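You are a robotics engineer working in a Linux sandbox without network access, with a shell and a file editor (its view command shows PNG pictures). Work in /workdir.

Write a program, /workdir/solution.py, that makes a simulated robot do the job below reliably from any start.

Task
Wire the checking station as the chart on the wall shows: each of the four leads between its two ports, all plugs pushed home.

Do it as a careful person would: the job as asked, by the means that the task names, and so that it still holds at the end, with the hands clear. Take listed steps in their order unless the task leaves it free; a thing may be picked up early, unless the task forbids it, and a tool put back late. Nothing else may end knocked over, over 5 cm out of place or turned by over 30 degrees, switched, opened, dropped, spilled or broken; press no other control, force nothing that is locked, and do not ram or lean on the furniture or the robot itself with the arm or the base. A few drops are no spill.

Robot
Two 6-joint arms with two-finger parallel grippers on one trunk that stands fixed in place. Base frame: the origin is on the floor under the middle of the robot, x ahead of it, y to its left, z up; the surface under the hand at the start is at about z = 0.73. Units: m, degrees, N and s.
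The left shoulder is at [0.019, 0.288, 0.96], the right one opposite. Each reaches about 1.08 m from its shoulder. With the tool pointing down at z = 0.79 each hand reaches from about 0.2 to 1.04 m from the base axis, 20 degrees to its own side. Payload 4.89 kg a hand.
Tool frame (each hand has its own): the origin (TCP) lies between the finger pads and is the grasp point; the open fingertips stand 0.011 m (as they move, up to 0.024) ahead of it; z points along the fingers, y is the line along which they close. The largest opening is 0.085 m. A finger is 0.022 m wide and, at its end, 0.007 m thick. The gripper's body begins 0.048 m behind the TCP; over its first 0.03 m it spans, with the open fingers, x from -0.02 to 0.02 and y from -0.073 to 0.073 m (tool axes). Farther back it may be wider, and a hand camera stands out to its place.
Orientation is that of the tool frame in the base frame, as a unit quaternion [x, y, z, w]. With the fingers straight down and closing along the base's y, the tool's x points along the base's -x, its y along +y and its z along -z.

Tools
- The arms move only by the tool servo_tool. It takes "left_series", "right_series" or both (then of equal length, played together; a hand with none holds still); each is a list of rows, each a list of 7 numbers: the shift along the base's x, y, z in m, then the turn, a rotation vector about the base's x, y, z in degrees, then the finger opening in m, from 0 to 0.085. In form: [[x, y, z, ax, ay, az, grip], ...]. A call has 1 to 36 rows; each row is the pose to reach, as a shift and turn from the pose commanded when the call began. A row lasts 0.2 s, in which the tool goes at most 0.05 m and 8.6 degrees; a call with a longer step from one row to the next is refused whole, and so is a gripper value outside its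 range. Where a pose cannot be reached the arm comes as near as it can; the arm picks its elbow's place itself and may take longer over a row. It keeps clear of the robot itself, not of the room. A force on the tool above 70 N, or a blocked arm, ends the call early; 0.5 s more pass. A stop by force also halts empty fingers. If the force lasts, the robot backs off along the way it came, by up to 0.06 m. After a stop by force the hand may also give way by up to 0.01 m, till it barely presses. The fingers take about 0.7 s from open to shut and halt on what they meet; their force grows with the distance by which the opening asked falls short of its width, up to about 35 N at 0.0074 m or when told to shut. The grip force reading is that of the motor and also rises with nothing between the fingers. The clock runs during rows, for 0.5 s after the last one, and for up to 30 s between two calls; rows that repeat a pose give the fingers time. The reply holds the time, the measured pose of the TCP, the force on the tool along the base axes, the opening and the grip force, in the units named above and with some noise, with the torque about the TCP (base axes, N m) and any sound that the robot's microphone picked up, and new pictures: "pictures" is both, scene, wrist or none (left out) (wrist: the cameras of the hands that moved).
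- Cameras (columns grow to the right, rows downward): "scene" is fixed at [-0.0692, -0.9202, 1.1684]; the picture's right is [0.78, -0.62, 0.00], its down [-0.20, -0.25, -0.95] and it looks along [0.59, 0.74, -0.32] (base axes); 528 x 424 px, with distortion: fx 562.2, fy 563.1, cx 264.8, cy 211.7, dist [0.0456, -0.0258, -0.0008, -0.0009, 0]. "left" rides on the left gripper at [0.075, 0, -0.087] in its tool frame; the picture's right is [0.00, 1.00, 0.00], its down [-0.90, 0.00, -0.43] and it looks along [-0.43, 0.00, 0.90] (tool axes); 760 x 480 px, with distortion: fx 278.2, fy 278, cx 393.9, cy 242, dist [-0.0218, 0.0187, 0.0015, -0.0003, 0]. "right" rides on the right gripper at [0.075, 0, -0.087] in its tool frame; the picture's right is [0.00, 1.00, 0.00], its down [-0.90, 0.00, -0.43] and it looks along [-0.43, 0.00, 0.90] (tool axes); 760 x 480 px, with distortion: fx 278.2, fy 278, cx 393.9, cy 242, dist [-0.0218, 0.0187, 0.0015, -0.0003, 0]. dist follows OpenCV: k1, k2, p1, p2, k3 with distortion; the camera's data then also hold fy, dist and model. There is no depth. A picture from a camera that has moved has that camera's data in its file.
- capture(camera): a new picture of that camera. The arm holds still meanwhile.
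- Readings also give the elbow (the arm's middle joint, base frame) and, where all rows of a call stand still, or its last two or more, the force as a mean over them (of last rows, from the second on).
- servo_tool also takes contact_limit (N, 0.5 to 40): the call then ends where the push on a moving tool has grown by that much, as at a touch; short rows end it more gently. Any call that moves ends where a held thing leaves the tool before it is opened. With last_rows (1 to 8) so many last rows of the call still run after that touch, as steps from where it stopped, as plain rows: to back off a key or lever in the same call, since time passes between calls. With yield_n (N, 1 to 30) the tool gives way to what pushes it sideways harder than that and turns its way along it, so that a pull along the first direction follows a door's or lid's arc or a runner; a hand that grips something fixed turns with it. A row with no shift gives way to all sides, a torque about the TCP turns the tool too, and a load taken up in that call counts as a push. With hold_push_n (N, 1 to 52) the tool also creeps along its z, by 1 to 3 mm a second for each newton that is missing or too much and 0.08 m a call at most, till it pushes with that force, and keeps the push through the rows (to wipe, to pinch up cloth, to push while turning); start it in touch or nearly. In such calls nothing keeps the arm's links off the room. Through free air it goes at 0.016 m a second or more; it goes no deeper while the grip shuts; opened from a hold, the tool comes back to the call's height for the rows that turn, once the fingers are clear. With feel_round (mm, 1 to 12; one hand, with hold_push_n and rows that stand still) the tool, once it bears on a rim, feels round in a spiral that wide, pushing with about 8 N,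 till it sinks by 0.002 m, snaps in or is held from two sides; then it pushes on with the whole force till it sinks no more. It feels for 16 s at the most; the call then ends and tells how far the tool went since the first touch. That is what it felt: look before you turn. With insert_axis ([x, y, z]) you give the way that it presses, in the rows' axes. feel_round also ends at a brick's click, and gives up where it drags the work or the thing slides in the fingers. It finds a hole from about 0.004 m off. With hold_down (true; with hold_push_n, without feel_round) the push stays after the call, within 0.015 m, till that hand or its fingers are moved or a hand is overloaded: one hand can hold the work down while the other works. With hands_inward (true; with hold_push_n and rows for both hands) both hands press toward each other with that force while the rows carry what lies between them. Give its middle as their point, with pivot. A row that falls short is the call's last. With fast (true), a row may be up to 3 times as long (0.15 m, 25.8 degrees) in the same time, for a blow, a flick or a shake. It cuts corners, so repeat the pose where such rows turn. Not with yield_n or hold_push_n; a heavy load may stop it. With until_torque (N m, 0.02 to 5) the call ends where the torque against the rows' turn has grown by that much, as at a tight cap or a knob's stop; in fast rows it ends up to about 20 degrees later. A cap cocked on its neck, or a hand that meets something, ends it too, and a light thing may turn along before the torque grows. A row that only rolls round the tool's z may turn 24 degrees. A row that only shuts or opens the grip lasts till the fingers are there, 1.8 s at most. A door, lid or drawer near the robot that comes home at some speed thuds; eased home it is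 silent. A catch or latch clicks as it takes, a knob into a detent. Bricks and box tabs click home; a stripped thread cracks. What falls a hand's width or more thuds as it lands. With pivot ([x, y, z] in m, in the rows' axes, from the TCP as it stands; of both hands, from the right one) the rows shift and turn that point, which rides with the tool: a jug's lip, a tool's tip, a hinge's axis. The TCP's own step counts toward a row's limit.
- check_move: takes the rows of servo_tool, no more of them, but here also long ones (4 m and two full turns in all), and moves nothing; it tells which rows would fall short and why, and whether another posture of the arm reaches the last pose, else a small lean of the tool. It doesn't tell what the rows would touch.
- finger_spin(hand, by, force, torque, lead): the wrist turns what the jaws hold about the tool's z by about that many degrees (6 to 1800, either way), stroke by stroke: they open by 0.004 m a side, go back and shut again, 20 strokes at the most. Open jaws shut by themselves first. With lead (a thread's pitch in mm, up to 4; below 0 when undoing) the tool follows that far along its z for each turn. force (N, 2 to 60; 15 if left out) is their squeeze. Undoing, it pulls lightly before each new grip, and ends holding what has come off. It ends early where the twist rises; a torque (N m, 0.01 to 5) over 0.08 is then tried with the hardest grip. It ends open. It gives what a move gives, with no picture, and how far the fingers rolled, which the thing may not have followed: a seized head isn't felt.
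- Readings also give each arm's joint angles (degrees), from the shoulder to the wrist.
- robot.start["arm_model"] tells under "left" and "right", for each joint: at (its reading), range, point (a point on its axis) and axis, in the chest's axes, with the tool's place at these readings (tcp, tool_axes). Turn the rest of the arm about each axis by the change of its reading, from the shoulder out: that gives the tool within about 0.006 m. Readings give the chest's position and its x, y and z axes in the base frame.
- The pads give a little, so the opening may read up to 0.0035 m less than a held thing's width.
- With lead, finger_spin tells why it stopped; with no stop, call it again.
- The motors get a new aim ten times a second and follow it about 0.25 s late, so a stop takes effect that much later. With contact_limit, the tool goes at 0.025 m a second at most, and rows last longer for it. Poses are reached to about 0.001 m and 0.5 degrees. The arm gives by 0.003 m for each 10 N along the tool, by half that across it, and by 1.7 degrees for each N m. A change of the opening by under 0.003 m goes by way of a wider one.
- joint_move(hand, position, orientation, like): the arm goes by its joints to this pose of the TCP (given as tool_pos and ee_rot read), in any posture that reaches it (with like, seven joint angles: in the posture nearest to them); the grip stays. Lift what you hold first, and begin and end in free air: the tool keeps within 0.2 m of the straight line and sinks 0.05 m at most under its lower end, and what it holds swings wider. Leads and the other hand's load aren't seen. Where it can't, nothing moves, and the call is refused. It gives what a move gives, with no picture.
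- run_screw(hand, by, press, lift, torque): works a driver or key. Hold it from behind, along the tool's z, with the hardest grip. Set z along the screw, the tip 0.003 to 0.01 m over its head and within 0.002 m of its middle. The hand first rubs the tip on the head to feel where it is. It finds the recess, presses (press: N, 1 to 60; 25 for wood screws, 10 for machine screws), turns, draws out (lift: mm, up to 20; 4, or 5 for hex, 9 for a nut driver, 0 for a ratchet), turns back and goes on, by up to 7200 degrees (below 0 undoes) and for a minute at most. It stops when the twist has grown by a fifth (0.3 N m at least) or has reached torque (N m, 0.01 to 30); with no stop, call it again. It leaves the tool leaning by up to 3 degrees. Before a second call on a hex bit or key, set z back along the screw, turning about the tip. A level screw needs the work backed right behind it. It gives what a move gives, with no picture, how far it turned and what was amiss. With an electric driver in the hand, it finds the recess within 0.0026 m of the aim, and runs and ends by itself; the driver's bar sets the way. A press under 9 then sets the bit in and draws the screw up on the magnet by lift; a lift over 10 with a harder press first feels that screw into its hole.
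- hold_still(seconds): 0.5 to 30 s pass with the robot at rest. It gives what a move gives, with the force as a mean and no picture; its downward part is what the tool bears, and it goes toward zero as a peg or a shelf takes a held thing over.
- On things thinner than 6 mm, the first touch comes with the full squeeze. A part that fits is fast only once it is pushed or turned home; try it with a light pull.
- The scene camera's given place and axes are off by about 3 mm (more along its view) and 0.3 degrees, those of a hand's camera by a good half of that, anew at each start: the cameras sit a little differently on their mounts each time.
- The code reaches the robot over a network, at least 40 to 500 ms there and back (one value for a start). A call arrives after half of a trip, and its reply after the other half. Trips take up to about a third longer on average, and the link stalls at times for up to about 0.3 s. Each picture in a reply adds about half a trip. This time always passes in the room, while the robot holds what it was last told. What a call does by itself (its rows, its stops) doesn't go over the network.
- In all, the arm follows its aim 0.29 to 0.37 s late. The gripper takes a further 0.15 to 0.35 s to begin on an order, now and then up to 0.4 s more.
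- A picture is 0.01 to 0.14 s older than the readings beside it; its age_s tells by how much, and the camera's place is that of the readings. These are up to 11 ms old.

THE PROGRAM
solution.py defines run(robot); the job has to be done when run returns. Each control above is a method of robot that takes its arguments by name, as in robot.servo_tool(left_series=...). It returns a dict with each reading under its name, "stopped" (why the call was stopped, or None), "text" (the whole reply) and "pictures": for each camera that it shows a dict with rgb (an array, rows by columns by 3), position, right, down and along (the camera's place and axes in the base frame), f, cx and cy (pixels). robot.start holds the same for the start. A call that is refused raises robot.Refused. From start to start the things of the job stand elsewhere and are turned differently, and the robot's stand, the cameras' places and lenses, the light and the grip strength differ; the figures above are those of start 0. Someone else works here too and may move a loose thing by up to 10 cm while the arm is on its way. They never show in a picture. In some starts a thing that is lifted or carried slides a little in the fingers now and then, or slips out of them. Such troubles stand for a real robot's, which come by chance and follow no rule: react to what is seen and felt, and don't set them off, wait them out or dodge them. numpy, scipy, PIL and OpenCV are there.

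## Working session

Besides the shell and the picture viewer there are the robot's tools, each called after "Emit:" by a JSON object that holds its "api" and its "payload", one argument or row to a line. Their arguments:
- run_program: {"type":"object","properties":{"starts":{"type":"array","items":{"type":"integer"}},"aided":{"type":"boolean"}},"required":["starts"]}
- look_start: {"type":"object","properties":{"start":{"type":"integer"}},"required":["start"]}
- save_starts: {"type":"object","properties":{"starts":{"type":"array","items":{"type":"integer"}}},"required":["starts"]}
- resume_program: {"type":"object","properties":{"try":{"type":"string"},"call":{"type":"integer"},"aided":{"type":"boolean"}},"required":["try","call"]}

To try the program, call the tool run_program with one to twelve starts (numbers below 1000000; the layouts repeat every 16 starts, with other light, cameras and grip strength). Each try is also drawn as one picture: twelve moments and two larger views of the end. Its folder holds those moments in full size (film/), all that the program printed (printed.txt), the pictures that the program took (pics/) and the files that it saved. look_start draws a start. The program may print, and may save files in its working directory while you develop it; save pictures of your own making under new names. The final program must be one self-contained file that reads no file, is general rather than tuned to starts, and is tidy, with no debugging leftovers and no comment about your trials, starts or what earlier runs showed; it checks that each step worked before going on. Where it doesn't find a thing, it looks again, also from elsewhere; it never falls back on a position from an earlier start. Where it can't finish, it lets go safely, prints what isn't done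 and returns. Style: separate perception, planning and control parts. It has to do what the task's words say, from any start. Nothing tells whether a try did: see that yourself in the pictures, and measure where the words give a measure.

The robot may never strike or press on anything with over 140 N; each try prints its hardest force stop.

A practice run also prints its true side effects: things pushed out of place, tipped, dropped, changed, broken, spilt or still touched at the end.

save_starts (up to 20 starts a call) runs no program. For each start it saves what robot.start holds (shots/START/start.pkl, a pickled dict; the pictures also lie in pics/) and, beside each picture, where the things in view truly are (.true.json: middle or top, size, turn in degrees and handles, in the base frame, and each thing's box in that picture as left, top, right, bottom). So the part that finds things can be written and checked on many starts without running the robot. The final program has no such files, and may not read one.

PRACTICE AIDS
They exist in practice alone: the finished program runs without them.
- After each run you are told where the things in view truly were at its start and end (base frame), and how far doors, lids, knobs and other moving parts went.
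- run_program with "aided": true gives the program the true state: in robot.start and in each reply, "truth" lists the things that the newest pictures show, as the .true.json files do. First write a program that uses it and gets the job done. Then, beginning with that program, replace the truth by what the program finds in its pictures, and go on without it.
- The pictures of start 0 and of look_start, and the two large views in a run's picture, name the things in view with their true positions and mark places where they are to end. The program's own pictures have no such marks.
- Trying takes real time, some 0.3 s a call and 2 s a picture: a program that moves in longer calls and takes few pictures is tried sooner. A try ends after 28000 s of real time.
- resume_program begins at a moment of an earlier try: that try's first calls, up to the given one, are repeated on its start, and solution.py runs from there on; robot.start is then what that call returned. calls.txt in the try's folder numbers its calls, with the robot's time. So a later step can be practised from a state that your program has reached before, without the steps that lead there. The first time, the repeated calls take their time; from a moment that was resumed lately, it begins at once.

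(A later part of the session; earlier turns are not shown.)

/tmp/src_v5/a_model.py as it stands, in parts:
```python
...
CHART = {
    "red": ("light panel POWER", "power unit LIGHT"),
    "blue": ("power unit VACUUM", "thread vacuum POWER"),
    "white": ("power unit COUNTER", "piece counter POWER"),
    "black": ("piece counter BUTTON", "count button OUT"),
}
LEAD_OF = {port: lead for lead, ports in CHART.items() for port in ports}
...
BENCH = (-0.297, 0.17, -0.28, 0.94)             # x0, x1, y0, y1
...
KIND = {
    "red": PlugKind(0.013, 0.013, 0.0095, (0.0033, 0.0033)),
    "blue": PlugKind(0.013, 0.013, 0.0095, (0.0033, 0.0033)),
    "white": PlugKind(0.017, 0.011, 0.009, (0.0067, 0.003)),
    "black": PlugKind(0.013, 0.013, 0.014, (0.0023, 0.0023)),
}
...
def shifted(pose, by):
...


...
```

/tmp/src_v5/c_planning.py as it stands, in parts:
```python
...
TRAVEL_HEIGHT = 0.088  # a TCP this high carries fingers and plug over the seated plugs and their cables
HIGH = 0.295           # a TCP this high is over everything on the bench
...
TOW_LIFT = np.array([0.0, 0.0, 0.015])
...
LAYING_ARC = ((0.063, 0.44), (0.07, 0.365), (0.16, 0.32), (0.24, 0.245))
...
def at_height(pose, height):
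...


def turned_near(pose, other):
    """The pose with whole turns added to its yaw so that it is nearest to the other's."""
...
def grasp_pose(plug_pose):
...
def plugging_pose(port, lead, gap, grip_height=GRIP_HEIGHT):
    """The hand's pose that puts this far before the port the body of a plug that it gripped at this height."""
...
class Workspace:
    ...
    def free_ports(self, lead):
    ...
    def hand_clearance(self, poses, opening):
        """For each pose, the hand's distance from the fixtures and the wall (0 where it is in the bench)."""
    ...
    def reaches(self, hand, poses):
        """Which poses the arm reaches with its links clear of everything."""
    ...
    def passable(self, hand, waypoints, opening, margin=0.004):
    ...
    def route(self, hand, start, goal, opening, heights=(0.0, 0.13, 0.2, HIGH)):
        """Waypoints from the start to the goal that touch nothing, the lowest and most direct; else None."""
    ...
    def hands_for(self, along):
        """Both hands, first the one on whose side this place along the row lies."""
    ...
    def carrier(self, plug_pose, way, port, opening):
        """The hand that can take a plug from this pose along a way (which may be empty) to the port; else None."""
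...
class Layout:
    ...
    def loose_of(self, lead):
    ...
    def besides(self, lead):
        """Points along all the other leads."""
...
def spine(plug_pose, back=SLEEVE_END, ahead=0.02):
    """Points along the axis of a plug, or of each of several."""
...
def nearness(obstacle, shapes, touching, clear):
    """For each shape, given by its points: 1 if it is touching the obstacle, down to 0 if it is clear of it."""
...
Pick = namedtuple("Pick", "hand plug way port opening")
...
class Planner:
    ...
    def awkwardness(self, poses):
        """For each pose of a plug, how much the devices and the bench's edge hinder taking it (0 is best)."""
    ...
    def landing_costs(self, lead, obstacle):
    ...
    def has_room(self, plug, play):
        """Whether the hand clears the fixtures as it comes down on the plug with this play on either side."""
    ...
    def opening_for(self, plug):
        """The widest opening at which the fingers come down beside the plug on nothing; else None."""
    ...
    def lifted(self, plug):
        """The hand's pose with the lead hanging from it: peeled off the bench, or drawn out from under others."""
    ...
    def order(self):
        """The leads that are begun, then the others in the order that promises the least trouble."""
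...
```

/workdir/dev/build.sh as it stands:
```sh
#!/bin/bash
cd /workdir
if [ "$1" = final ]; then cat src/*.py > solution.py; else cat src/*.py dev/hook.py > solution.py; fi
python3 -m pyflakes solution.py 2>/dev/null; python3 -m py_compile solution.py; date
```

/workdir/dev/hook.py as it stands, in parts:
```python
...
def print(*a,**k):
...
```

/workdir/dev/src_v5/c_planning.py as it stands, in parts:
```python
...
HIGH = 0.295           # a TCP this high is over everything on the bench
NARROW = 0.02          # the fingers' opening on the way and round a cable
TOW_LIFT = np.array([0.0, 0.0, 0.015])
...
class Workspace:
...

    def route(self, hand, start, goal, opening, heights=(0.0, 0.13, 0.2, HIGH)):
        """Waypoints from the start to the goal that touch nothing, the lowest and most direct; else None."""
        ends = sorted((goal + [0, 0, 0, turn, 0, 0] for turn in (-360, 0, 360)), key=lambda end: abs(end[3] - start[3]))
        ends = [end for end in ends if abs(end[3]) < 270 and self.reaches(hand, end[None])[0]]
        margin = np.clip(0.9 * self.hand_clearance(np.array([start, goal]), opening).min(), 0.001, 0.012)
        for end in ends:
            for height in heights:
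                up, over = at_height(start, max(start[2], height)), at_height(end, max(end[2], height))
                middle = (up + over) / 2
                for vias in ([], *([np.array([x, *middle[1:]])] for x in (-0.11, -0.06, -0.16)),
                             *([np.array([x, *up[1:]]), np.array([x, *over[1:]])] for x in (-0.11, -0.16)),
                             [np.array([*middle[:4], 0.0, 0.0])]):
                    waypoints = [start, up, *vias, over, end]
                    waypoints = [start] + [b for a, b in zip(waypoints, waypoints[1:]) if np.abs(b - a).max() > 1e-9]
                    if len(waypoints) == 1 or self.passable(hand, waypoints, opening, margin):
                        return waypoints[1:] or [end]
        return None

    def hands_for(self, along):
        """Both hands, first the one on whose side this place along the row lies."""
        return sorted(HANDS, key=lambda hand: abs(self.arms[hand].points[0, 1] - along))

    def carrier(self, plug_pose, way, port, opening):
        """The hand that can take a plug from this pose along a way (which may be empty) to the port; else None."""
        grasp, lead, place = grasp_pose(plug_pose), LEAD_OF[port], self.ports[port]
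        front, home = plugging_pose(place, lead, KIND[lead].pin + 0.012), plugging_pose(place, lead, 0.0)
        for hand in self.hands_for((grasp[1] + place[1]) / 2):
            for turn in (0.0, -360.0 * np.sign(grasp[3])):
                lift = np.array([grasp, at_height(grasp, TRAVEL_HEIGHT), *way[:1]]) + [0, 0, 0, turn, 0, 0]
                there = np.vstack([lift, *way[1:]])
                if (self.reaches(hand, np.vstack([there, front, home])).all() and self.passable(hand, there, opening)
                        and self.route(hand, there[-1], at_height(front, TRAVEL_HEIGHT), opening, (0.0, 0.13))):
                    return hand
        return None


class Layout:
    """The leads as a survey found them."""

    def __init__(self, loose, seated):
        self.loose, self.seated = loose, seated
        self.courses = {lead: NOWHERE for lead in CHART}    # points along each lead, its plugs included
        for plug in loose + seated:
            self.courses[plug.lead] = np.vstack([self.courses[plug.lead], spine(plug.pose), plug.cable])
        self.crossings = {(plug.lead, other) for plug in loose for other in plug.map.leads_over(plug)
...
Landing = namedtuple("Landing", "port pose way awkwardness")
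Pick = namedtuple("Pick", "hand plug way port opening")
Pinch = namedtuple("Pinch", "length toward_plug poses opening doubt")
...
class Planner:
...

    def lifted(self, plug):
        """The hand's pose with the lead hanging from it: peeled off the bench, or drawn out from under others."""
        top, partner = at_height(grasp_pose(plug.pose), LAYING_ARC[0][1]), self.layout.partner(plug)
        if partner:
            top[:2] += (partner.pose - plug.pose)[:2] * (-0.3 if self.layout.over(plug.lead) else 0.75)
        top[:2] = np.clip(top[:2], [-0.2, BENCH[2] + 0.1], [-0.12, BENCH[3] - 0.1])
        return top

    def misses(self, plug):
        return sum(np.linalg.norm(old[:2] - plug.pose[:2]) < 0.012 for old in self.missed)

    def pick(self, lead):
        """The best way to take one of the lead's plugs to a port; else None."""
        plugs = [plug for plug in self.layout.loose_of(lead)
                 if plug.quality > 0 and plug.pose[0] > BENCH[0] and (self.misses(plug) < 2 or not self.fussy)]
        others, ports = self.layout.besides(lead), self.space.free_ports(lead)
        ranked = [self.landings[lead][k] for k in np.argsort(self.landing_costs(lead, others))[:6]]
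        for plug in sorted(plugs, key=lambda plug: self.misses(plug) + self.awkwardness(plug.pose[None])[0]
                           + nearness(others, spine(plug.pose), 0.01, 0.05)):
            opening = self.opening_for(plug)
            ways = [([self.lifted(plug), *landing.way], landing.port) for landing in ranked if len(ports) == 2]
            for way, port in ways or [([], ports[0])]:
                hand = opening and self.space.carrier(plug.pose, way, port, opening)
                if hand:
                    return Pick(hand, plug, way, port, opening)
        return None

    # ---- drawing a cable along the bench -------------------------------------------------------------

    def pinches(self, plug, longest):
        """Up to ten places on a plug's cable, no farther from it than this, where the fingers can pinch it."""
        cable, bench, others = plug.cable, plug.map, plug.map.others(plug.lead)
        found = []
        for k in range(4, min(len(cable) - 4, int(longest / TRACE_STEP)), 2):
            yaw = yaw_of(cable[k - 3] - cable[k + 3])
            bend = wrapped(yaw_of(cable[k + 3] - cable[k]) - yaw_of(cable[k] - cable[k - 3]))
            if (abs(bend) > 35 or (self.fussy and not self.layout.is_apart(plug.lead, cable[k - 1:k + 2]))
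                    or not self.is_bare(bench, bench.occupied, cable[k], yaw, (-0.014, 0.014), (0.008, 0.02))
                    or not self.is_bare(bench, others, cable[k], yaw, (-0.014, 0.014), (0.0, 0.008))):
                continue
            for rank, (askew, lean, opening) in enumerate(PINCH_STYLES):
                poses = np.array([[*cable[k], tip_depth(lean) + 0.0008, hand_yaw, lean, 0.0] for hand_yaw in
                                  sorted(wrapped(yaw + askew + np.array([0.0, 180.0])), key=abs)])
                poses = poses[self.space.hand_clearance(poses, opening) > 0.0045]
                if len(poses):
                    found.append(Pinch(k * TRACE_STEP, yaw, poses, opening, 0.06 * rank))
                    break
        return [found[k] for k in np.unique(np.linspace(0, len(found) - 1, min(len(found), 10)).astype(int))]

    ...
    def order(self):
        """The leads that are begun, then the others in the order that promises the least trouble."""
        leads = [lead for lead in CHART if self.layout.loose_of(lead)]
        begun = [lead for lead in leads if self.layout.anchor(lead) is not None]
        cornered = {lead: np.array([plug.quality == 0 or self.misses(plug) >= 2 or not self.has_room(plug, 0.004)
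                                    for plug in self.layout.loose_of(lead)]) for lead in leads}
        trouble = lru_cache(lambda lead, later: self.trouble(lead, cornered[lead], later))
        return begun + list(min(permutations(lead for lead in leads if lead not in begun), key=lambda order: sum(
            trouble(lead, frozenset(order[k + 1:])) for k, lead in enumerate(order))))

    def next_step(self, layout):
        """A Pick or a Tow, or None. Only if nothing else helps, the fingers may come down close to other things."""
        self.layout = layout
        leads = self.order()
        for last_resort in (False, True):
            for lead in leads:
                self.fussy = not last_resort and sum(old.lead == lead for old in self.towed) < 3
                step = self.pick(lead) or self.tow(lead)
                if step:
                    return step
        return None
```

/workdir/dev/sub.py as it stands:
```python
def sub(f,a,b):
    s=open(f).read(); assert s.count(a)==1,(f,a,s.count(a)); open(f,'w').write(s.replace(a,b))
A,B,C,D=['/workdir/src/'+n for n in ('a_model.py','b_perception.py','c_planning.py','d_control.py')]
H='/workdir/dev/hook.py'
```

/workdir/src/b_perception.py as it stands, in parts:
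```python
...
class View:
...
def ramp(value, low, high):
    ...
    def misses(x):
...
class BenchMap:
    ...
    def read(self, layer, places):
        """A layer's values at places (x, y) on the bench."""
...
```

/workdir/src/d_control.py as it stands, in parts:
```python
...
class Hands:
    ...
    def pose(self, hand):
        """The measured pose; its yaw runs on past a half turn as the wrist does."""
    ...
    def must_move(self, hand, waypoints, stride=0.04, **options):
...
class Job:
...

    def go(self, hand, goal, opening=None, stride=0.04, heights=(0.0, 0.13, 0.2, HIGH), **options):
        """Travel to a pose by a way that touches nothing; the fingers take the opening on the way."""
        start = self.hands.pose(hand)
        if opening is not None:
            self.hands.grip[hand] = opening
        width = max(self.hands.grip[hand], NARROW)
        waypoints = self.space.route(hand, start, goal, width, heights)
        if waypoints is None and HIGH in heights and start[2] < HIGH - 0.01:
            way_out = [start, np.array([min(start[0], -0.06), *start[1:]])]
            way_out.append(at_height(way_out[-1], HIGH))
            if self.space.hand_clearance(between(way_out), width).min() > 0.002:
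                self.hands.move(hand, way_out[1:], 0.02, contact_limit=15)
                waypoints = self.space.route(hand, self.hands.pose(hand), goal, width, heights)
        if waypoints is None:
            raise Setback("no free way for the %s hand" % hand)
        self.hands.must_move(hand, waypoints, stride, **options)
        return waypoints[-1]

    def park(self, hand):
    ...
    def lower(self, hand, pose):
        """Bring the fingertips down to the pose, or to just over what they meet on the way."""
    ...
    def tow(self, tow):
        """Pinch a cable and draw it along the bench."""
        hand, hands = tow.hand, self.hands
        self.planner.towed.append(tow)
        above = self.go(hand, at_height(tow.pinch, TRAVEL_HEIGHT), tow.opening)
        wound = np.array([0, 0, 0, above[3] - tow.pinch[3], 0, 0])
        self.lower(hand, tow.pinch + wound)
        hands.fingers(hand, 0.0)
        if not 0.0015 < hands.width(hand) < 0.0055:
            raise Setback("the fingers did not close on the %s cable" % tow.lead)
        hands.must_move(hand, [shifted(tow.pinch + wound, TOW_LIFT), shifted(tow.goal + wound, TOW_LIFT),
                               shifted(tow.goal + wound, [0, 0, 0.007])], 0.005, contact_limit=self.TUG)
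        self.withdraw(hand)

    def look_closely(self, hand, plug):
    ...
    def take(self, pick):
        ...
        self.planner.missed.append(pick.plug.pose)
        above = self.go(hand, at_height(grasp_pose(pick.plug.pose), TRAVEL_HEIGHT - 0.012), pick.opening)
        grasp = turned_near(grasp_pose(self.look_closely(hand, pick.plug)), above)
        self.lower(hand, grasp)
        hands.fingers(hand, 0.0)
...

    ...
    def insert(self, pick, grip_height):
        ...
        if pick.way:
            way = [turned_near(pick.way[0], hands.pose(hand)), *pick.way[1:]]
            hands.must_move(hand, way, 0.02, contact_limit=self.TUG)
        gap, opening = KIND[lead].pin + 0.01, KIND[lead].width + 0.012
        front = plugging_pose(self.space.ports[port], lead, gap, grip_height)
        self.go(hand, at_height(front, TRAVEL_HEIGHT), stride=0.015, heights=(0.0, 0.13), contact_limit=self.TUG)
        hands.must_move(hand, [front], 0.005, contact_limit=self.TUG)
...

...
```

```bash
cd /workdir; cat > /tmp/e.py <<'E'
exec(open('dev/sub.py').read())
s=open(C).read()
a=s.index("    def route(self, hand, start, goal"); b=s.index("    def hands_for(self, along):")
s=s[:a]+'''    def route(self, hand, start, goal, opening, heights=TRAVEL_HEIGHTS):
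        """Waypoints from the start to the goal that touch nothing, the lowest and most direct; else None."""
        if not self.reaches(hand, goal[None])[0]:
            return None
        margin = np.clip(0.9 * self.hand_clearance(np.array([start, goal]), opening).min(), 0.001, 0.012)
        for height in heights:
            up, over = at_height(start, max(start[2], height)), at_height(goal, max(goal[2], height))
            middle = (up + over) / 2
            for vias in ([], *([np.array([x, *middle[1:]])] for x in (-0.11, -0.06, -0.16)),
                         *([np.array([x, *up[1:]]), np.array([x, *over[1:]])] for x in (-0.11, -0.16)),
                         [np.array([*middle[:4], 0.0, 0.0])]):
                waypoints = [start, up, *vias, over, goal]
                waypoints = [b for a, b in zip(waypoints, waypoints[1:]) if np.abs(b - a).max() > 1e-9] or [goal]
                if self.passable(hand, [start, *waypoints], opening, margin):
                    return waypoints
        return None

'''+s[b:]
a=s.index("    def carrier(self, plug_pose, way"); b=s.index("class Layout:")
s=s[:a]+'''    def carrier(self, grasp, way, port, opening):
        """The hand that can take a plug from this grasp along a way (which may be empty) to the port; else None."""
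        lead, place = LEAD_OF[port], self.ports[port]
        front, home = plugging_pose(place, lead, KIND[lead].pin + 0.012), plugging_pose(place, lead, 0.0)
        there = np.array([grasp, at_height(grasp, TRAVEL_HEIGHT), *way])
        for hand in self.hands_for((grasp[1] + place[1]) / 2):
            if (self.reaches(hand, np.vstack([there, front, home])).all() and self.passable(hand, there, opening)
                    and self.route(hand, there[-1], at_height(front, TRAVEL_HEIGHT), opening, CARRYING_HEIGHTS)):
                return hand
        return None


'''+s[b:]
s=s.replace('''NARROW = 0.02 ''','''CARRYING_HEIGHTS = (0.0, 0.13)                      # the heights that a hand may rise to on its way, with a plug
TRAVEL_HEIGHTS = (*CARRYING_HEIGHTS, 0.2, HIGH)     # and without one
NARROW = 0.02 ''',1)
s=s.replace('"hand plug way port opening"','"hand plug grasp way port opening"')
a=s.index("    def lifted(self, plug):"); b=s.index("    # ---- drawing a cable")
s=s[:a]+'''    def misses(self, plug):
        return sum(np.linalg.norm(old[:2] - plug.pose[:2]) < 0.012 for old in self.missed)

    def first_ways(self, plug, grasp):
        """The best ways to lift a lead clear and lay it out toward a port, as (cost, way, port).

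        A lead that lies on top is peeled off the bench. Any other is drawn out from under, and a loose lead
        that comes along with it may drop near where it is lifted.
        """
        lead, partner, covers = plug.lead, self.layout.partner(plug), self.layout.over(plug.lead)
        top, landings = at_height(grasp, LAYING_ARC[0][1]), self.landings[lead]
        if partner:
            top[:2] += (partner.pose - plug.pose)[:2] * (-0.3 if covers else 0.75)
        top[:2] = np.clip(top[:2], [-0.2, BENCH[2] + 0.1], [-0.12, BENCH[3] - 0.1])
        costs = self.landing_costs(lead, self.layout.besides(lead)) + 0.001 * abs(grasp[3])
        if any(map(self.layout.loose_of, covers)):
            costs += [0.8 * ramp(-abs(landing.pose[1] - top[1]), -0.3, -0.15) for landing in landings]
        return [(costs[k], [top, *landings[k].way], landings[k].port) for k in np.argsort(costs)[:6]]

    def second_ways(self, plug, grasp):
        """The way to the lead's last port. A plug that is turned toward it the wrong way round curls the cable."""
        port = self.space.free_ports(plug.lead)[0]
        return [(0.01 * abs(grasp[3] - (90.0 if port == CHART[plug.lead][0] else -90.0)), [], port)]

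    def pick(self, lead):
        """The best way to take one of the lead's plugs to a port; else None."""
        ways = self.first_ways if len(self.space.free_ports(lead)) == 2 else self.second_ways
        options = []
        for plug in self.layout.loose_of(lead):
            opening = self.is_promising(plug) and self.opening_for(plug)
            if opening:
                doubt = self.misses(plug) + 0.3 * (self.awkwardness(plug.pose[None])[0]
                                                   + nearness(self.layout.besides(lead), spine(plug.pose), 0.01, 0.05))
                grasps = grasp_pose(plug.pose) + np.outer([-1, 0, 1], [0, 0, 0, 360, 0, 0])
                options += [(doubt + cost, Pick(None, plug, grasp, way, port, opening))
                            for grasp in grasps[np.abs(grasps[:, 3]) < 270] for cost, way, port in ways(plug, grasp)]
        for _, pick in sorted(options, key=lambda option: option[0]):
            hand = self.space.carrier(pick.grasp, pick.way, pick.port, pick.opening)
            if hand:
                return pick._replace(hand=hand)
        return None

'''+s[b:]
s=s.replace('''    def first_ways(self''','''    def is_promising(self, plug):
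        """Whether a plug was really seen, lies on the bench and has not been missed time and again."""
        return plug.quality > 0 and plug.pose[0] > BENCH[0] and self.misses(plug) < (2 if self.fussy else 4)

    def first_ways(self''')
s=s.replace("np.array([plug.quality == 0 or self.misses(plug) >= 2 or not self.has_room(plug, 0.004)","np.array([not (self.is_promising(plug) and self.has_room(plug, 0.004))")
s=s.replace("""        self.layout = layout
        leads = self.order()""","""        self.layout, self.fussy = layout, True
        leads = self.order()""")
open(C,'w').write(s)
sub(D,"heights=(0.0, 0.13, 0.2, HIGH), **options","heights=TRAVEL_HEIGHTS, **options")
sub(D,"""        self.hands.must_move(hand, waypoints, stride, **options)
        return waypoints[-1]
""","""        self.hands.must_move(hand, waypoints, stride, **options)
""")
sub(D,"""        above = self.go(hand, at_height(tow.pinch, TRAVEL_HEIGHT), tow.opening)
        wound = np.array([0, 0, 0, above[3] - tow.pinch[3], 0, 0])
        self.lower(hand, tow.pinch + wound)
""","""        self.go(hand, at_height(tow.pinch, TRAVEL_HEIGHT), tow.opening)
        self.lower(hand, tow.pinch)
""")
sub(D,"""[shifted(tow.pinch + wound, TOW_LIFT), shifted(tow.goal + wound, TOW_LIFT),
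                               shifted(tow.goal + wound, [0, 0, 0.007])]""","""[shifted(tow.pinch, TOW_LIFT), shifted(tow.goal, TOW_LIFT),
                               shifted(tow.goal, [0, 0, 0.007])]""")
sub(D,"""        above = self.go(hand, at_height(grasp_pose(pick.plug.pose), TRAVEL_HEIGHT - 0.012), pick.opening)
        grasp = turned_near(grasp_pose(self.look_closely(hand, pick.plug)), above)
""","""        self.go(hand, at_height(pick.grasp, TRAVEL_HEIGHT - 0.012), pick.opening)
        grasp = turned_near(grasp_pose(self.look_closely(hand, pick.plug)), pick.grasp)
""")
sub(D,"""            way = [turned_near(pick.way[0], hands.pose(hand)), *pick.way[1:]]
            hands.must_move(hand, way, 0.02, contact_limit=self.TUG)
""","""            hands.must_move(hand, pick.way, 0.02, contact_limit=self.TUG)
""")
sub(D,"heights=(0.0, 0.13), contact_limit","heights=CARRYING_HEIGHTS, contact_limit")
E
python3 /tmp/e.py; dev/build.sh; export OMP_NUM_THREADS=1; python3 dev/plan.py 4 017_start90:0 017_start90:9 017_start92:0 017_start80:4; python3 dev/pics.py 017_start90 4 0.5 0,0,760,480 $(python3 -c "print(*range(-6,-2))"); cp /tmp/a.png /tmp/b.png;  python3 dev/plan.py 4 017_start90:0 017_start90:9 017_start92:0 017_start80:4; python3 -c "
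import cv2,numpy as np
a,b=cv2.imread('/tmp/a.png'),cv2.imread('/tmp/b.png'); b=cv2.resize(b,(a.shape[1],b.shape[0]*a.shape[1]//b.shape[1])); cv2.imwrite('/tmp/a.png',np.vstack([a,b]))"
```

```text
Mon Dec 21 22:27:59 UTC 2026
```

View /tmp/a.png

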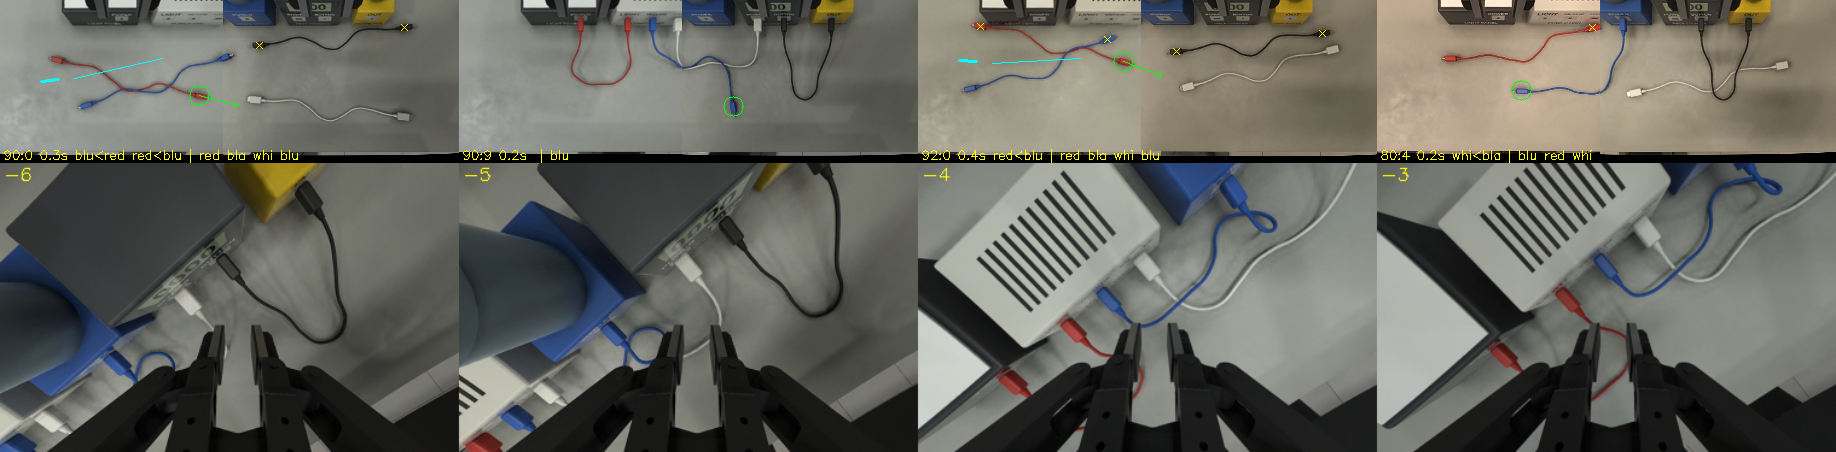

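Emit:
{"api": "run_program", "payload": {
  "starts": [97,101,102,105,109,110,106,122,108,96],
  "aided": true
}}

```text
start 97: the program ran to its end; ended at 1331 s after 445 calls; force stops 0; side effects: none; picture: runs/018_start97/film.png
truly, at the start (base frame, m): red lead middle [0.44, 0.096, 0.733]; red lead plug middle [0.428, 0.271, 0.736], turned 5.0 degrees; red lead plug middle [0.459, -0.079, 0.736], turned -175.0 degrees; blue lead middle [0.389, 0.201, 0.733]; blue lead plug middle [0.401, 0.377, 0.736], turned -3.0 degrees; blue lead plug middle [0.385, 0.026, 0.736], turned 177.0 degrees; white lead middle [0.354, -0.35, 0.732]; white lead plug middle [0.381, -0.177, 0.735], turned -8.0 degrees; white lead plug middle [0.334, -0.525, 0.735], turned 172.0 degrees; black lead middle [0.464, -0.384, 0.733]; black lead plug middle [0.486, -0.208, 0.736], turned -6.0 degrees; black lead plug middle [0.449, -0.562, 0.736], turned 174.0 degrees
truly, at the end (base frame, m): red lead middle [0.401, 0.109, 0.75]; red lead plug middle [0.49, 0.059, 0.771], turned -90.0 degrees; red lead plug middle [0.491, 0.16, 0.772], turned -90.0 degrees; blue lead middle [0.403, -0.085, 0.76]; blue lead plug middle [0.49, 0.005, 0.773], turned 5.0 degrees; blue lead plug middle [0.491, -0.16, 0.772], turned 33.0 degrees; white lead middle [0.411, -0.157, 0.751]; white lead plug middle [0.49, -0.049, 0.772], turned -90.0 degrees; white lead plug middle [0.49, -0.271, 0.771], turned -93.0 degrees; black lead middle [0.409, -0.358, 0.75]; black lead plug middle [0.493, -0.43, 0.772], turned -90.0 degrees; black lead plug middle [0.493, -0.328, 0.772], turned -90.0 degrees
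All four leads are plugged in and checked.
LPhL!LPL!Lf!L!L!L!TLPLTTTT?T?T?P? 220MB

start 101: the program ran to its end; ended at 679 s after 225 calls; force stops 0; side effects: none; picture: runs/018_start101/film.png
truly, at the start (base frame, m): red lead middle [0.493, 0.254, 0.733]; red lead plug middle [0.47, 0.428, 0.736], turned 9.0 degrees; red lead plug middle [0.523, 0.081, 0.736], turned -171.0 degrees; blue lead middle [0.35, 0.195, 0.733]; blue lead plug middle [0.341, 0.37, 0.736], turned 4.0 degrees; blue lead plug middle [0.367, 0.02, 0.736], turned -176.0 degrees; white lead middle [0.47, -0.175, 0.733]; white lead plug middle [0.504, -0.001, 0.735], turned -7.0 degrees; white lead plug middle [0.459, -0.349, 0.735], turned 173.0 degrees; black lead middle [0.521, -0.275, 0.733]; black lead plug middle [0.499, -0.097, 0.736], turned 11.0 degrees; black lead plug middle [0.566, -0.447, 0.736], turned -169.0 degrees
truly, at the end (base frame, m): red lead middle [0.452, 0.209, 0.75]; red lead plug middle [0.541, 0.159, 0.772], turned -90.0 degrees; red lead plug middle [0.541, 0.26, 0.772], turned -90.0 degrees; blue lead middle [0.459, 0.023, 0.749]; blue lead plug middle [0.541, -0.06, 0.772], turned -90.0 degrees; blue lead plug middle [0.541, 0.105, 0.772], turned -90.0 degrees; white lead middle [0.468, -0.056, 0.754]; white lead plug middle [0.541, -0.172, 0.772], turned -90.0 degrees; white lead plug middle [0.54, 0.051, 0.772], turned -90.0 degrees; black lead middle [0.451, -0.274, 0.751]; black lead plug middle [0.543, -0.33, 0.772], turned -90.0 degrees; black lead plug middle [0.543, -0.228, 0.772], turned -90.0 degrees
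All four leads are plugged in and checked.
LPLPLPTLP 194MB

start 102: the program ran to its end; ended at 798 s after 307 calls; force stops 0; side effects: none; picture: runs/018_start102/film.png
truly, at the start (base frame, m): red lead middle [0.496, 0.264, 0.733]; red lead plug middle [0.548, 0.432, 0.736], turned -13.0 degrees; red lead plug middle [0.469, 0.09, 0.736], turned 167.0 degrees; blue lead middle [0.349, 0.15, 0.733]; blue lead plug middle [0.363, 0.325, 0.736], turned -3.0 degrees; white lead middle [0.28, -0.246, 0.732]; white lead plug middle [0.3, -0.421, 0.735], turned -175.0 degrees; black lead middle [0.45, -0.283, 0.733]; black lead plug middle [0.408, -0.11, 0.736], turned 15.0 degrees; black lead plug middle [0.501, -0.454, 0.736], turned -165.0 degrees
truly, at the end (base frame, m): red lead middle [0.397, 0.164, 0.75]; red lead plug middle [0.491, 0.109, 0.771], turned -90.0 degrees; red lead plug middle [0.491, 0.21, 0.771], turned -90.0 degrees; blue lead middle [0.401, -0.027, 0.751]; blue lead plug middle [0.491, 0.055, 0.772], turned -90.0 degrees; blue lead plug middle [0.491, -0.11, 0.772], turned -90.0 degrees; white lead middle [0.411, -0.111, 0.751]; white lead plug middle [0.49, 0.001, 0.771], turned -89.0 degrees; white lead plug middle [0.49, -0.222, 0.772], turned -90.0 degrees; black lead middle [0.4, -0.308, 0.75]; black lead plug middle [0.493, -0.278, 0.772], turned -90.0 degrees; black lead plug middle [0.493, -0.38, 0.771], turned -90.0 degrees
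All four leads are plugged in and checked.
LTP!TTP?LPLPTLPh 203MB

start 105: the program ran to its end; ended at 618 s after 227 calls; force stops 0; side effects: none; picture: runs/018_start105/film.png
truly, at the start (base frame, m): red lead middle [0.615, 0.276, 0.733]; red lead plug middle [0.612, 0.452, 0.736], turned 3.0 degrees; red lead plug middle [0.627, 0.1, 0.736], turned -178.0 degrees; blue lead middle [0.508, 0.192, 0.733]; blue lead plug middle [0.539, 0.365, 0.736], turned -9.0 degrees; blue lead plug middle [0.486, 0.017, 0.736], turned 171.0 degrees; white lead middle [0.567, -0.125, 0.732]; white lead plug middle [0.554, 0.05, 0.735], turned 5.0 degrees; white lead plug middle [0.587, -0.299, 0.735], turned -175.0 degrees; black lead middle [0.622, -0.154, 0.733]; black lead plug middle [0.627, 0.023, 0.736], turned 0.0 degrees; black lead plug middle [0.626, -0.332, 0.736], turned 180.0 degrees
truly, at the end (base frame, m): red lead middle [0.602, 0.259, 0.751]; red lead plug middle [0.691, 0.209, 0.772], turned -90.0 degrees; red lead plug middle [0.691, 0.31, 0.772], turned -90.0 degrees; blue lead middle [0.601, 0.072, 0.751]; blue lead plug middle [0.691, 0.155, 0.772], turned -90.0 degrees; blue lead plug middle [0.691, -0.01, 0.772], turned -90.0 degrees; white lead middle [0.611, -0.01, 0.752]; white lead plug middle [0.691, 0.101, 0.772], turned -90.0 degrees; white lead plug middle [0.69, -0.122, 0.772], turned -90.0 degrees; black lead middle [0.603, -0.227, 0.75]; black lead plug middle [0.693, -0.28, 0.772], turned -90.0 degrees; black lead plug middle [0.693, -0.178, 0.772], turned -90.0 degrees
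All four leads are plugged in and checked.
LPLfhPLPLP 189MB

start 109: the program ran to its end; ended at 638 s after 216 calls; force stops 0; side effects: none; picture: runs/018_start109/film.png
truly, at the start (base frame, m): red lead middle [0.532, 0.174, 0.733]; red lead plug middle [0.496, 0.346, 0.736], turned 13.0 degrees; red lead plug middle [0.576, 0.003, 0.736], turned -167.0 degrees; blue lead middle [0.468, 0.258, 0.733]; blue lead plug middle [0.442, 0.432, 0.736], turned 10.0 degrees; blue lead plug middle [0.503, 0.086, 0.736], turned -170.0 degrees; white lead middle [0.48, -0.224, 0.732]; white lead plug middle [0.484, -0.048, 0.735], turned 0.0 degrees; white lead plug middle [0.484, -0.399, 0.735], turned 180.0 degrees; black lead middle [0.419, -0.123, 0.733]; black lead plug middle [0.417, 0.055, 0.736], turned 2.0 degrees; black lead plug middle [0.429, -0.301, 0.736], turned -178.0 degrees
truly, at the end (base frame, m): red lead middle [0.502, 0.258, 0.751]; red lead plug middle [0.591, 0.209, 0.772], turned -89.0 degrees; red lead plug middle [0.591, 0.31, 0.772], turned -90.0 degrees; blue lead middle [0.509, 0.072, 0.749]; blue lead plug middle [0.591, -0.01, 0.772], turned -90.0 degrees; blue lead plug middle [0.591, 0.155, 0.772], turned -90.0 degrees; white lead middle [0.519, -0.01, 0.755]; white lead plug middle [0.59, -0.122, 0.772], turned -90.0 degrees; white lead plug middle [0.59, 0.101, 0.772], turned -90.0 degrees; black lead middle [0.503, -0.228, 0.75]; black lead plug middle [0.593, -0.28, 0.772], turned -90.0 degrees; black lead plug middle [0.593, -0.178, 0.772], turned -90.0 degrees
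All four leads are plugged in and checked.
LPLPLPLP 187MB

start 110: the program ran to its end; ended at 587 s after 211 calls; force stops 0; side effects: none; picture: runs/018_start110/film.png
truly, at the start (base frame, m): red lead middle [0.573, 0.271, 0.733]; red lead plug middle [0.564, 0.447, 0.736], turned 4.0 degrees; red lead plug middle [0.59, 0.096, 0.736], turned -176.0 degrees; blue lead middle [0.401, 0.148, 0.733]; blue lead plug middle [0.389, 0.324, 0.736], turned 6.0 degrees; blue lead plug middle [0.422, -0.026, 0.736], turned -175.0 degrees; white lead middle [0.423, -0.157, 0.732]; white lead plug middle [0.383, 0.014, 0.735], turned 15.0 degrees; white lead plug middle [0.471, -0.326, 0.735], turned -166.0 degrees; black lead middle [0.549, -0.292, 0.733]; black lead plug middle [0.563, -0.115, 0.736], turned -3.0 degrees; black lead plug middle [0.542, -0.47, 0.736], turned 177.0 degrees
truly, at the end (base frame, m): red lead middle [0.502, 0.208, 0.751]; red lead plug middle [0.591, 0.159, 0.772], turned -90.0 degrees; red lead plug middle [0.591, 0.26, 0.772], turned -90.0 degrees; blue lead middle [0.509, 0.022, 0.748]; blue lead plug middle [0.591, -0.06, 0.772], turned -90.0 degrees; blue lead plug middle [0.591, 0.105, 0.772], turned -90.0 degrees; white lead middle [0.519, -0.06, 0.755]; white lead plug middle [0.591, -0.172, 0.772], turned -90.0 degrees; white lead plug middle [0.59, 0.051, 0.772], turned -90.0 degrees; black lead middle [0.503, -0.278, 0.75]; black lead plug middle [0.593, -0.33, 0.772], turned -90.0 degrees; black lead plug middle [0.593, -0.228, 0.772], turned -90.0 degrees
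All four leads are plugged in and checked.
LPLPLPLP 188MB

start 106: the program ran to its end; ended at 913 s after 304 calls; force stops 0; side effects: none; picture: runs/018_start106/film.png
truly, at the start (base frame, m): red lead middle [0.372, 0.195, 0.735]; red lead plug middle [0.422, 0.363, 0.736], turned -15.0 degrees; red lead plug middle [0.335, 0.023, 0.737], turned 167.0 degrees; blue lead middle [0.366, 0.126, 0.734]; blue lead plug middle [0.314, 0.294, 0.736], turned 17.0 degrees; blue lead plug middle [0.428, -0.038, 0.736], turned -160.0 degrees; white lead middle [0.304, -0.288, 0.732]; white lead plug middle [0.328, -0.114, 0.735], turned -7.0 degrees; white lead plug middle [0.287, -0.463, 0.735], turned 173.0 degrees; black lead middle [0.474, -0.296, 0.733]; black lead plug middle [0.458, -0.119, 0.736], turned 7.0 degrees; black lead plug middle [0.499, -0.473, 0.736], turned -173.0 degrees
truly, at the end (base frame, m): red lead middle [0.395, 0.159, 0.75]; red lead plug middle [0.491, 0.21, 0.771], turned -90.0 degrees; red lead plug middle [0.491, 0.109, 0.772], turned -90.0 degrees; blue lead middle [0.41, -0.026, 0.748]; blue lead plug middle [0.491, -0.11, 0.772], turned -90.0 degrees; blue lead plug middle [0.491, 0.055, 0.772], turned -90.0 degrees; white lead middle [0.417, -0.111, 0.757]; white lead plug middle [0.49, -0.222, 0.771], turned -90.0 degrees; white lead plug middle [0.49, 0.001, 0.772], turned -90.0 degrees; black lead middle [0.411, -0.302, 0.752]; black lead plug middle [0.493, -0.38, 0.772], turned -90.0 degrees; black lead plug middle [0.493, -0.278, 0.772], turned -90.0 degrees
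All four leads are plugged in and checked.
LPTLPTLTTT?T?P?fhLP 190MB

start 122: the program ran to its end; ended at 902 s after 340 calls; force stops 0; side effects: none; picture: runs/018_start122/film.png
truly, at the start (base frame, m): red lead middle [0.372, 0.195, 0.735]; red lead plug middle [0.421, 0.363, 0.736], turned -15.0 degrees; red lead plug middle [0.335, 0.023, 0.737], turned 167.0 degrees; blue lead middle [0.366, 0.126, 0.734]; blue lead plug middle [0.314, 0.294, 0.736], turned 17.0 degrees; blue lead plug middle [0.428, -0.038, 0.736], turned -160.0 degrees; white lead middle [0.304, -0.288, 0.732]; white lead plug middle [0.328, -0.114, 0.735], turned -7.0 degrees; white lead plug middle [0.288, -0.463, 0.735], turned 173.0 degrees; black lead middle [0.475, -0.296, 0.733]; black lead plug middle [0.458, -0.119, 0.736], turned 7.0 degrees; black lead plug middle [0.5, -0.472, 0.736], turned -173.0 degrees
truly, at the end (base frame, m): red lead middle [0.395, 0.16, 0.752]; red lead plug middle [0.491, 0.21, 0.772], turned -90.0 degrees; red lead plug middle [0.491, 0.109, 0.772], turned -90.0 degrees; blue lead middle [0.41, -0.026, 0.748]; blue lead plug middle [0.491, -0.11, 0.772], turned -90.0 degrees; blue lead plug middle [0.491, 0.055, 0.772], turned -90.0 degrees; white lead middle [0.417, -0.111, 0.758]; white lead plug middle [0.491, -0.222, 0.772], turned -90.0 degrees; white lead plug middle [0.49, 0.001, 0.772], turned -90.0 degrees; black lead middle [0.416, -0.3, 0.754]; black lead plug middle [0.493, -0.38, 0.772], turned -89.0 degrees; black lead plug middle [0.493, -0.278, 0.772], turned -90.0 degrees
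All four leads are plugged in and checked.
LPLPTLTTT?P?LPhhh 197MB

start 108: the program ran to its end; ended at 747 s after 255 calls; force stops 0; side effects: none; picture: runs/018_start108/film.png
truly, at the start (base frame, m): red lead middle [0.61, 0.129, 0.733]; red lead plug middle [0.652, 0.3, 0.736], turned -10.0 degrees; red lead plug middle [0.567, -0.043, 0.736], turned 165.0 degrees; blue lead middle [0.554, 0.156, 0.734]; blue lead plug middle [0.504, 0.324, 0.736], turned 15.0 degrees; blue lead plug middle [0.62, -0.005, 0.737], turned -161.0 degrees; white lead middle [0.548, -0.37, 0.732]; white lead plug middle [0.508, -0.199, 0.735], turned 15.0 degrees; white lead plug middle [0.596, -0.539, 0.735], turned -166.0 degrees; black lead middle [0.609, -0.345, 0.733]; black lead plug middle [0.591, -0.168, 0.736], turned 7.0 degrees; black lead plug middle [0.635, -0.521, 0.736], turned -173.0 degrees
truly, at the end (base frame, m): red lead middle [0.544, 0.11, 0.75]; red lead plug middle [0.641, 0.16, 0.772], turned -89.0 degrees; red lead plug middle [0.641, 0.059, 0.771], turned -90.0 degrees; blue lead middle [0.559, -0.078, 0.75]; blue lead plug middle [0.641, -0.16, 0.772], turned -90.0 degrees; blue lead plug middle [0.641, 0.005, 0.772], turned -89.0 degrees; white lead middle [0.57, -0.161, 0.752]; white lead plug middle [0.64, -0.272, 0.772], turned -90.0 degrees; white lead plug middle [0.64, -0.049, 0.772], turned -90.0 degrees; black lead middle [0.544, -0.378, 0.751]; black lead plug middle [0.643, -0.328, 0.772], turned -90.0 degrees; black lead plug middle [0.643, -0.43, 0.772], turned -90.0 degrees
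All four leads are plugged in and checked.
LPTLPLPLPh 188MB

start 96: the program ran to its end; ended at 665 s after 227 calls; force stops 0; side effects: none; picture: runs/018_start96/film.png
truly, at the start (base frame, m): red lead middle [0.505, 0.103, 0.733]; red lead plug middle [0.474, 0.276, 0.736], turned 11.0 degrees; red lead plug middle [0.544, -0.068, 0.736], turned -169.0 degrees; blue lead middle [0.525, 0.012, 0.734]; blue lead plug middle [0.522, 0.188, 0.736], turned 7.0 degrees; blue lead plug middle [0.531, -0.164, 0.736], turned -178.0 degrees; white lead middle [0.422, -0.347, 0.732]; white lead plug middle [0.394, -0.174, 0.735], turned 11.0 degrees; white lead plug middle [0.458, -0.519, 0.735], turned -169.0 degrees; black lead middle [0.383, -0.245, 0.734]; black lead plug middle [0.423, -0.072, 0.736], turned -14.0 degrees; black lead plug middle [0.334, -0.417, 0.736], turned 165.0 degrees
truly, at the end (base frame, m): red lead middle [0.452, 0.109, 0.75]; red lead plug middle [0.541, 0.059, 0.772], turned -90.0 degrees; red lead plug middle [0.541, 0.16, 0.772], turned -90.0 degrees; blue lead middle [0.451, -0.077, 0.75]; blue lead plug middle [0.541, 0.005, 0.772], turned -90.0 degrees; blue lead plug middle [0.541, -0.16, 0.772], turned -90.0 degrees; white lead middle [0.468, -0.16, 0.756]; white lead plug middle [0.54, -0.272, 0.772], turned -90.0 degrees; white lead plug middle [0.541, -0.049, 0.772], turned -90.0 degrees; black lead middle [0.444, -0.381, 0.751]; black lead plug middle [0.543, -0.328, 0.772], turned -90.0 degrees; black lead plug middle [0.543, -0.43, 0.772], turned -90.0 degrees
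All four leads are plugged in and checked.
LPTLPLPLP 194MB
```

```bash
cd /workdir; grep 'next_step\|SETB' runs/018_start97/log.txt | cut -c11-150 | sed -n 3,22p; python3 dev/seq.py 018_start97 018_start102:0-6 018_start106:4-12
```

```text
(0.1s) LICK left blue(-0.104,0.806,87 q0.77 n84) -> power unit VACUUM open 0.025 cost 0 [-0.18, 0.24, 70.0] over []
 insert the arm fell short
(0.1s) LICK left red(-0.077,0.700,95 q0.77 n84) -> power unit LIGHT open 0.025 cost 0 [-0.16, 0.69, -75.0] over ['white']
(0.1s) PICK left red(-0.200,0.749,104 q0.74 n82) -> light panel POWER open 0.025 cost 0  over []
(0.1s) LICK left blue(-0.156,0.436,16 q0.77 n84) -> power unit VACUUM open 0.025 cost 0 [-0.18, 0.24, 70.0] over []
 insert the arm fell short
(0.1s) LICK right blue(-0.145,0.345,-16 q0.79 n33) -> power unit VACUUM open 0.025 cost 0 [-0.18, 0.24, 70.0] over []
 insert the blue plug did not go into power unit VACUUM
(0.1s) LICK left blue(-0.098,0.432,10 q0.78 n84) -> power unit VACUUM open 0.025 cost 0 [-0.18, 0.24, 70.0] over []
 insert the arm fell short
(0.1s) LICK right blue(-0.123,0.367,322 q0.81 n41) -> power unit VACUUM open 0.025 cost 0 [-0.18, 0.24, 70.0] over []
 take the fingers do not hold the blue plug
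(0.3s) LICK right blue(-0.123,0.368,321 q0.83 n41) -> power unit VACUUM open 0.025 cost 0 [-0.18, 0.24, 70.0] over []
 take the fingers do not hold the blue plug
(0.3s) T right blue [-0.157, 0.39, -12.838, 0.0] -> [-0.194, 0.406, -25.835]
(0.1s) LICK right blue(-0.160,0.388,334 q0.76 n30) -> power unit VACUUM open 0.025 cost 0 [-0.18, 0.24, 70.0] over []
(0.1s) PICK right blue(-0.178,0.215,302 q0.80 n84) -> thread vacuum POWER open 0.025 cost 0  over []
(0.2s) LICK right black(-0.056,-0.130,265 q0.73 n71) -> piece counter BUTTON open 0.025 cost 0 [-0.16, -0.1, 75.0] over []
(1.0s) T right black [-0.152, -0.021, 35.332, 0.0] -> [-0.115, -0.005, 35.332]
(0.6s) T right black [-0.143, -0.013, 34.834, 0.0] -> [-0.143, 0.027, 34.834]
```

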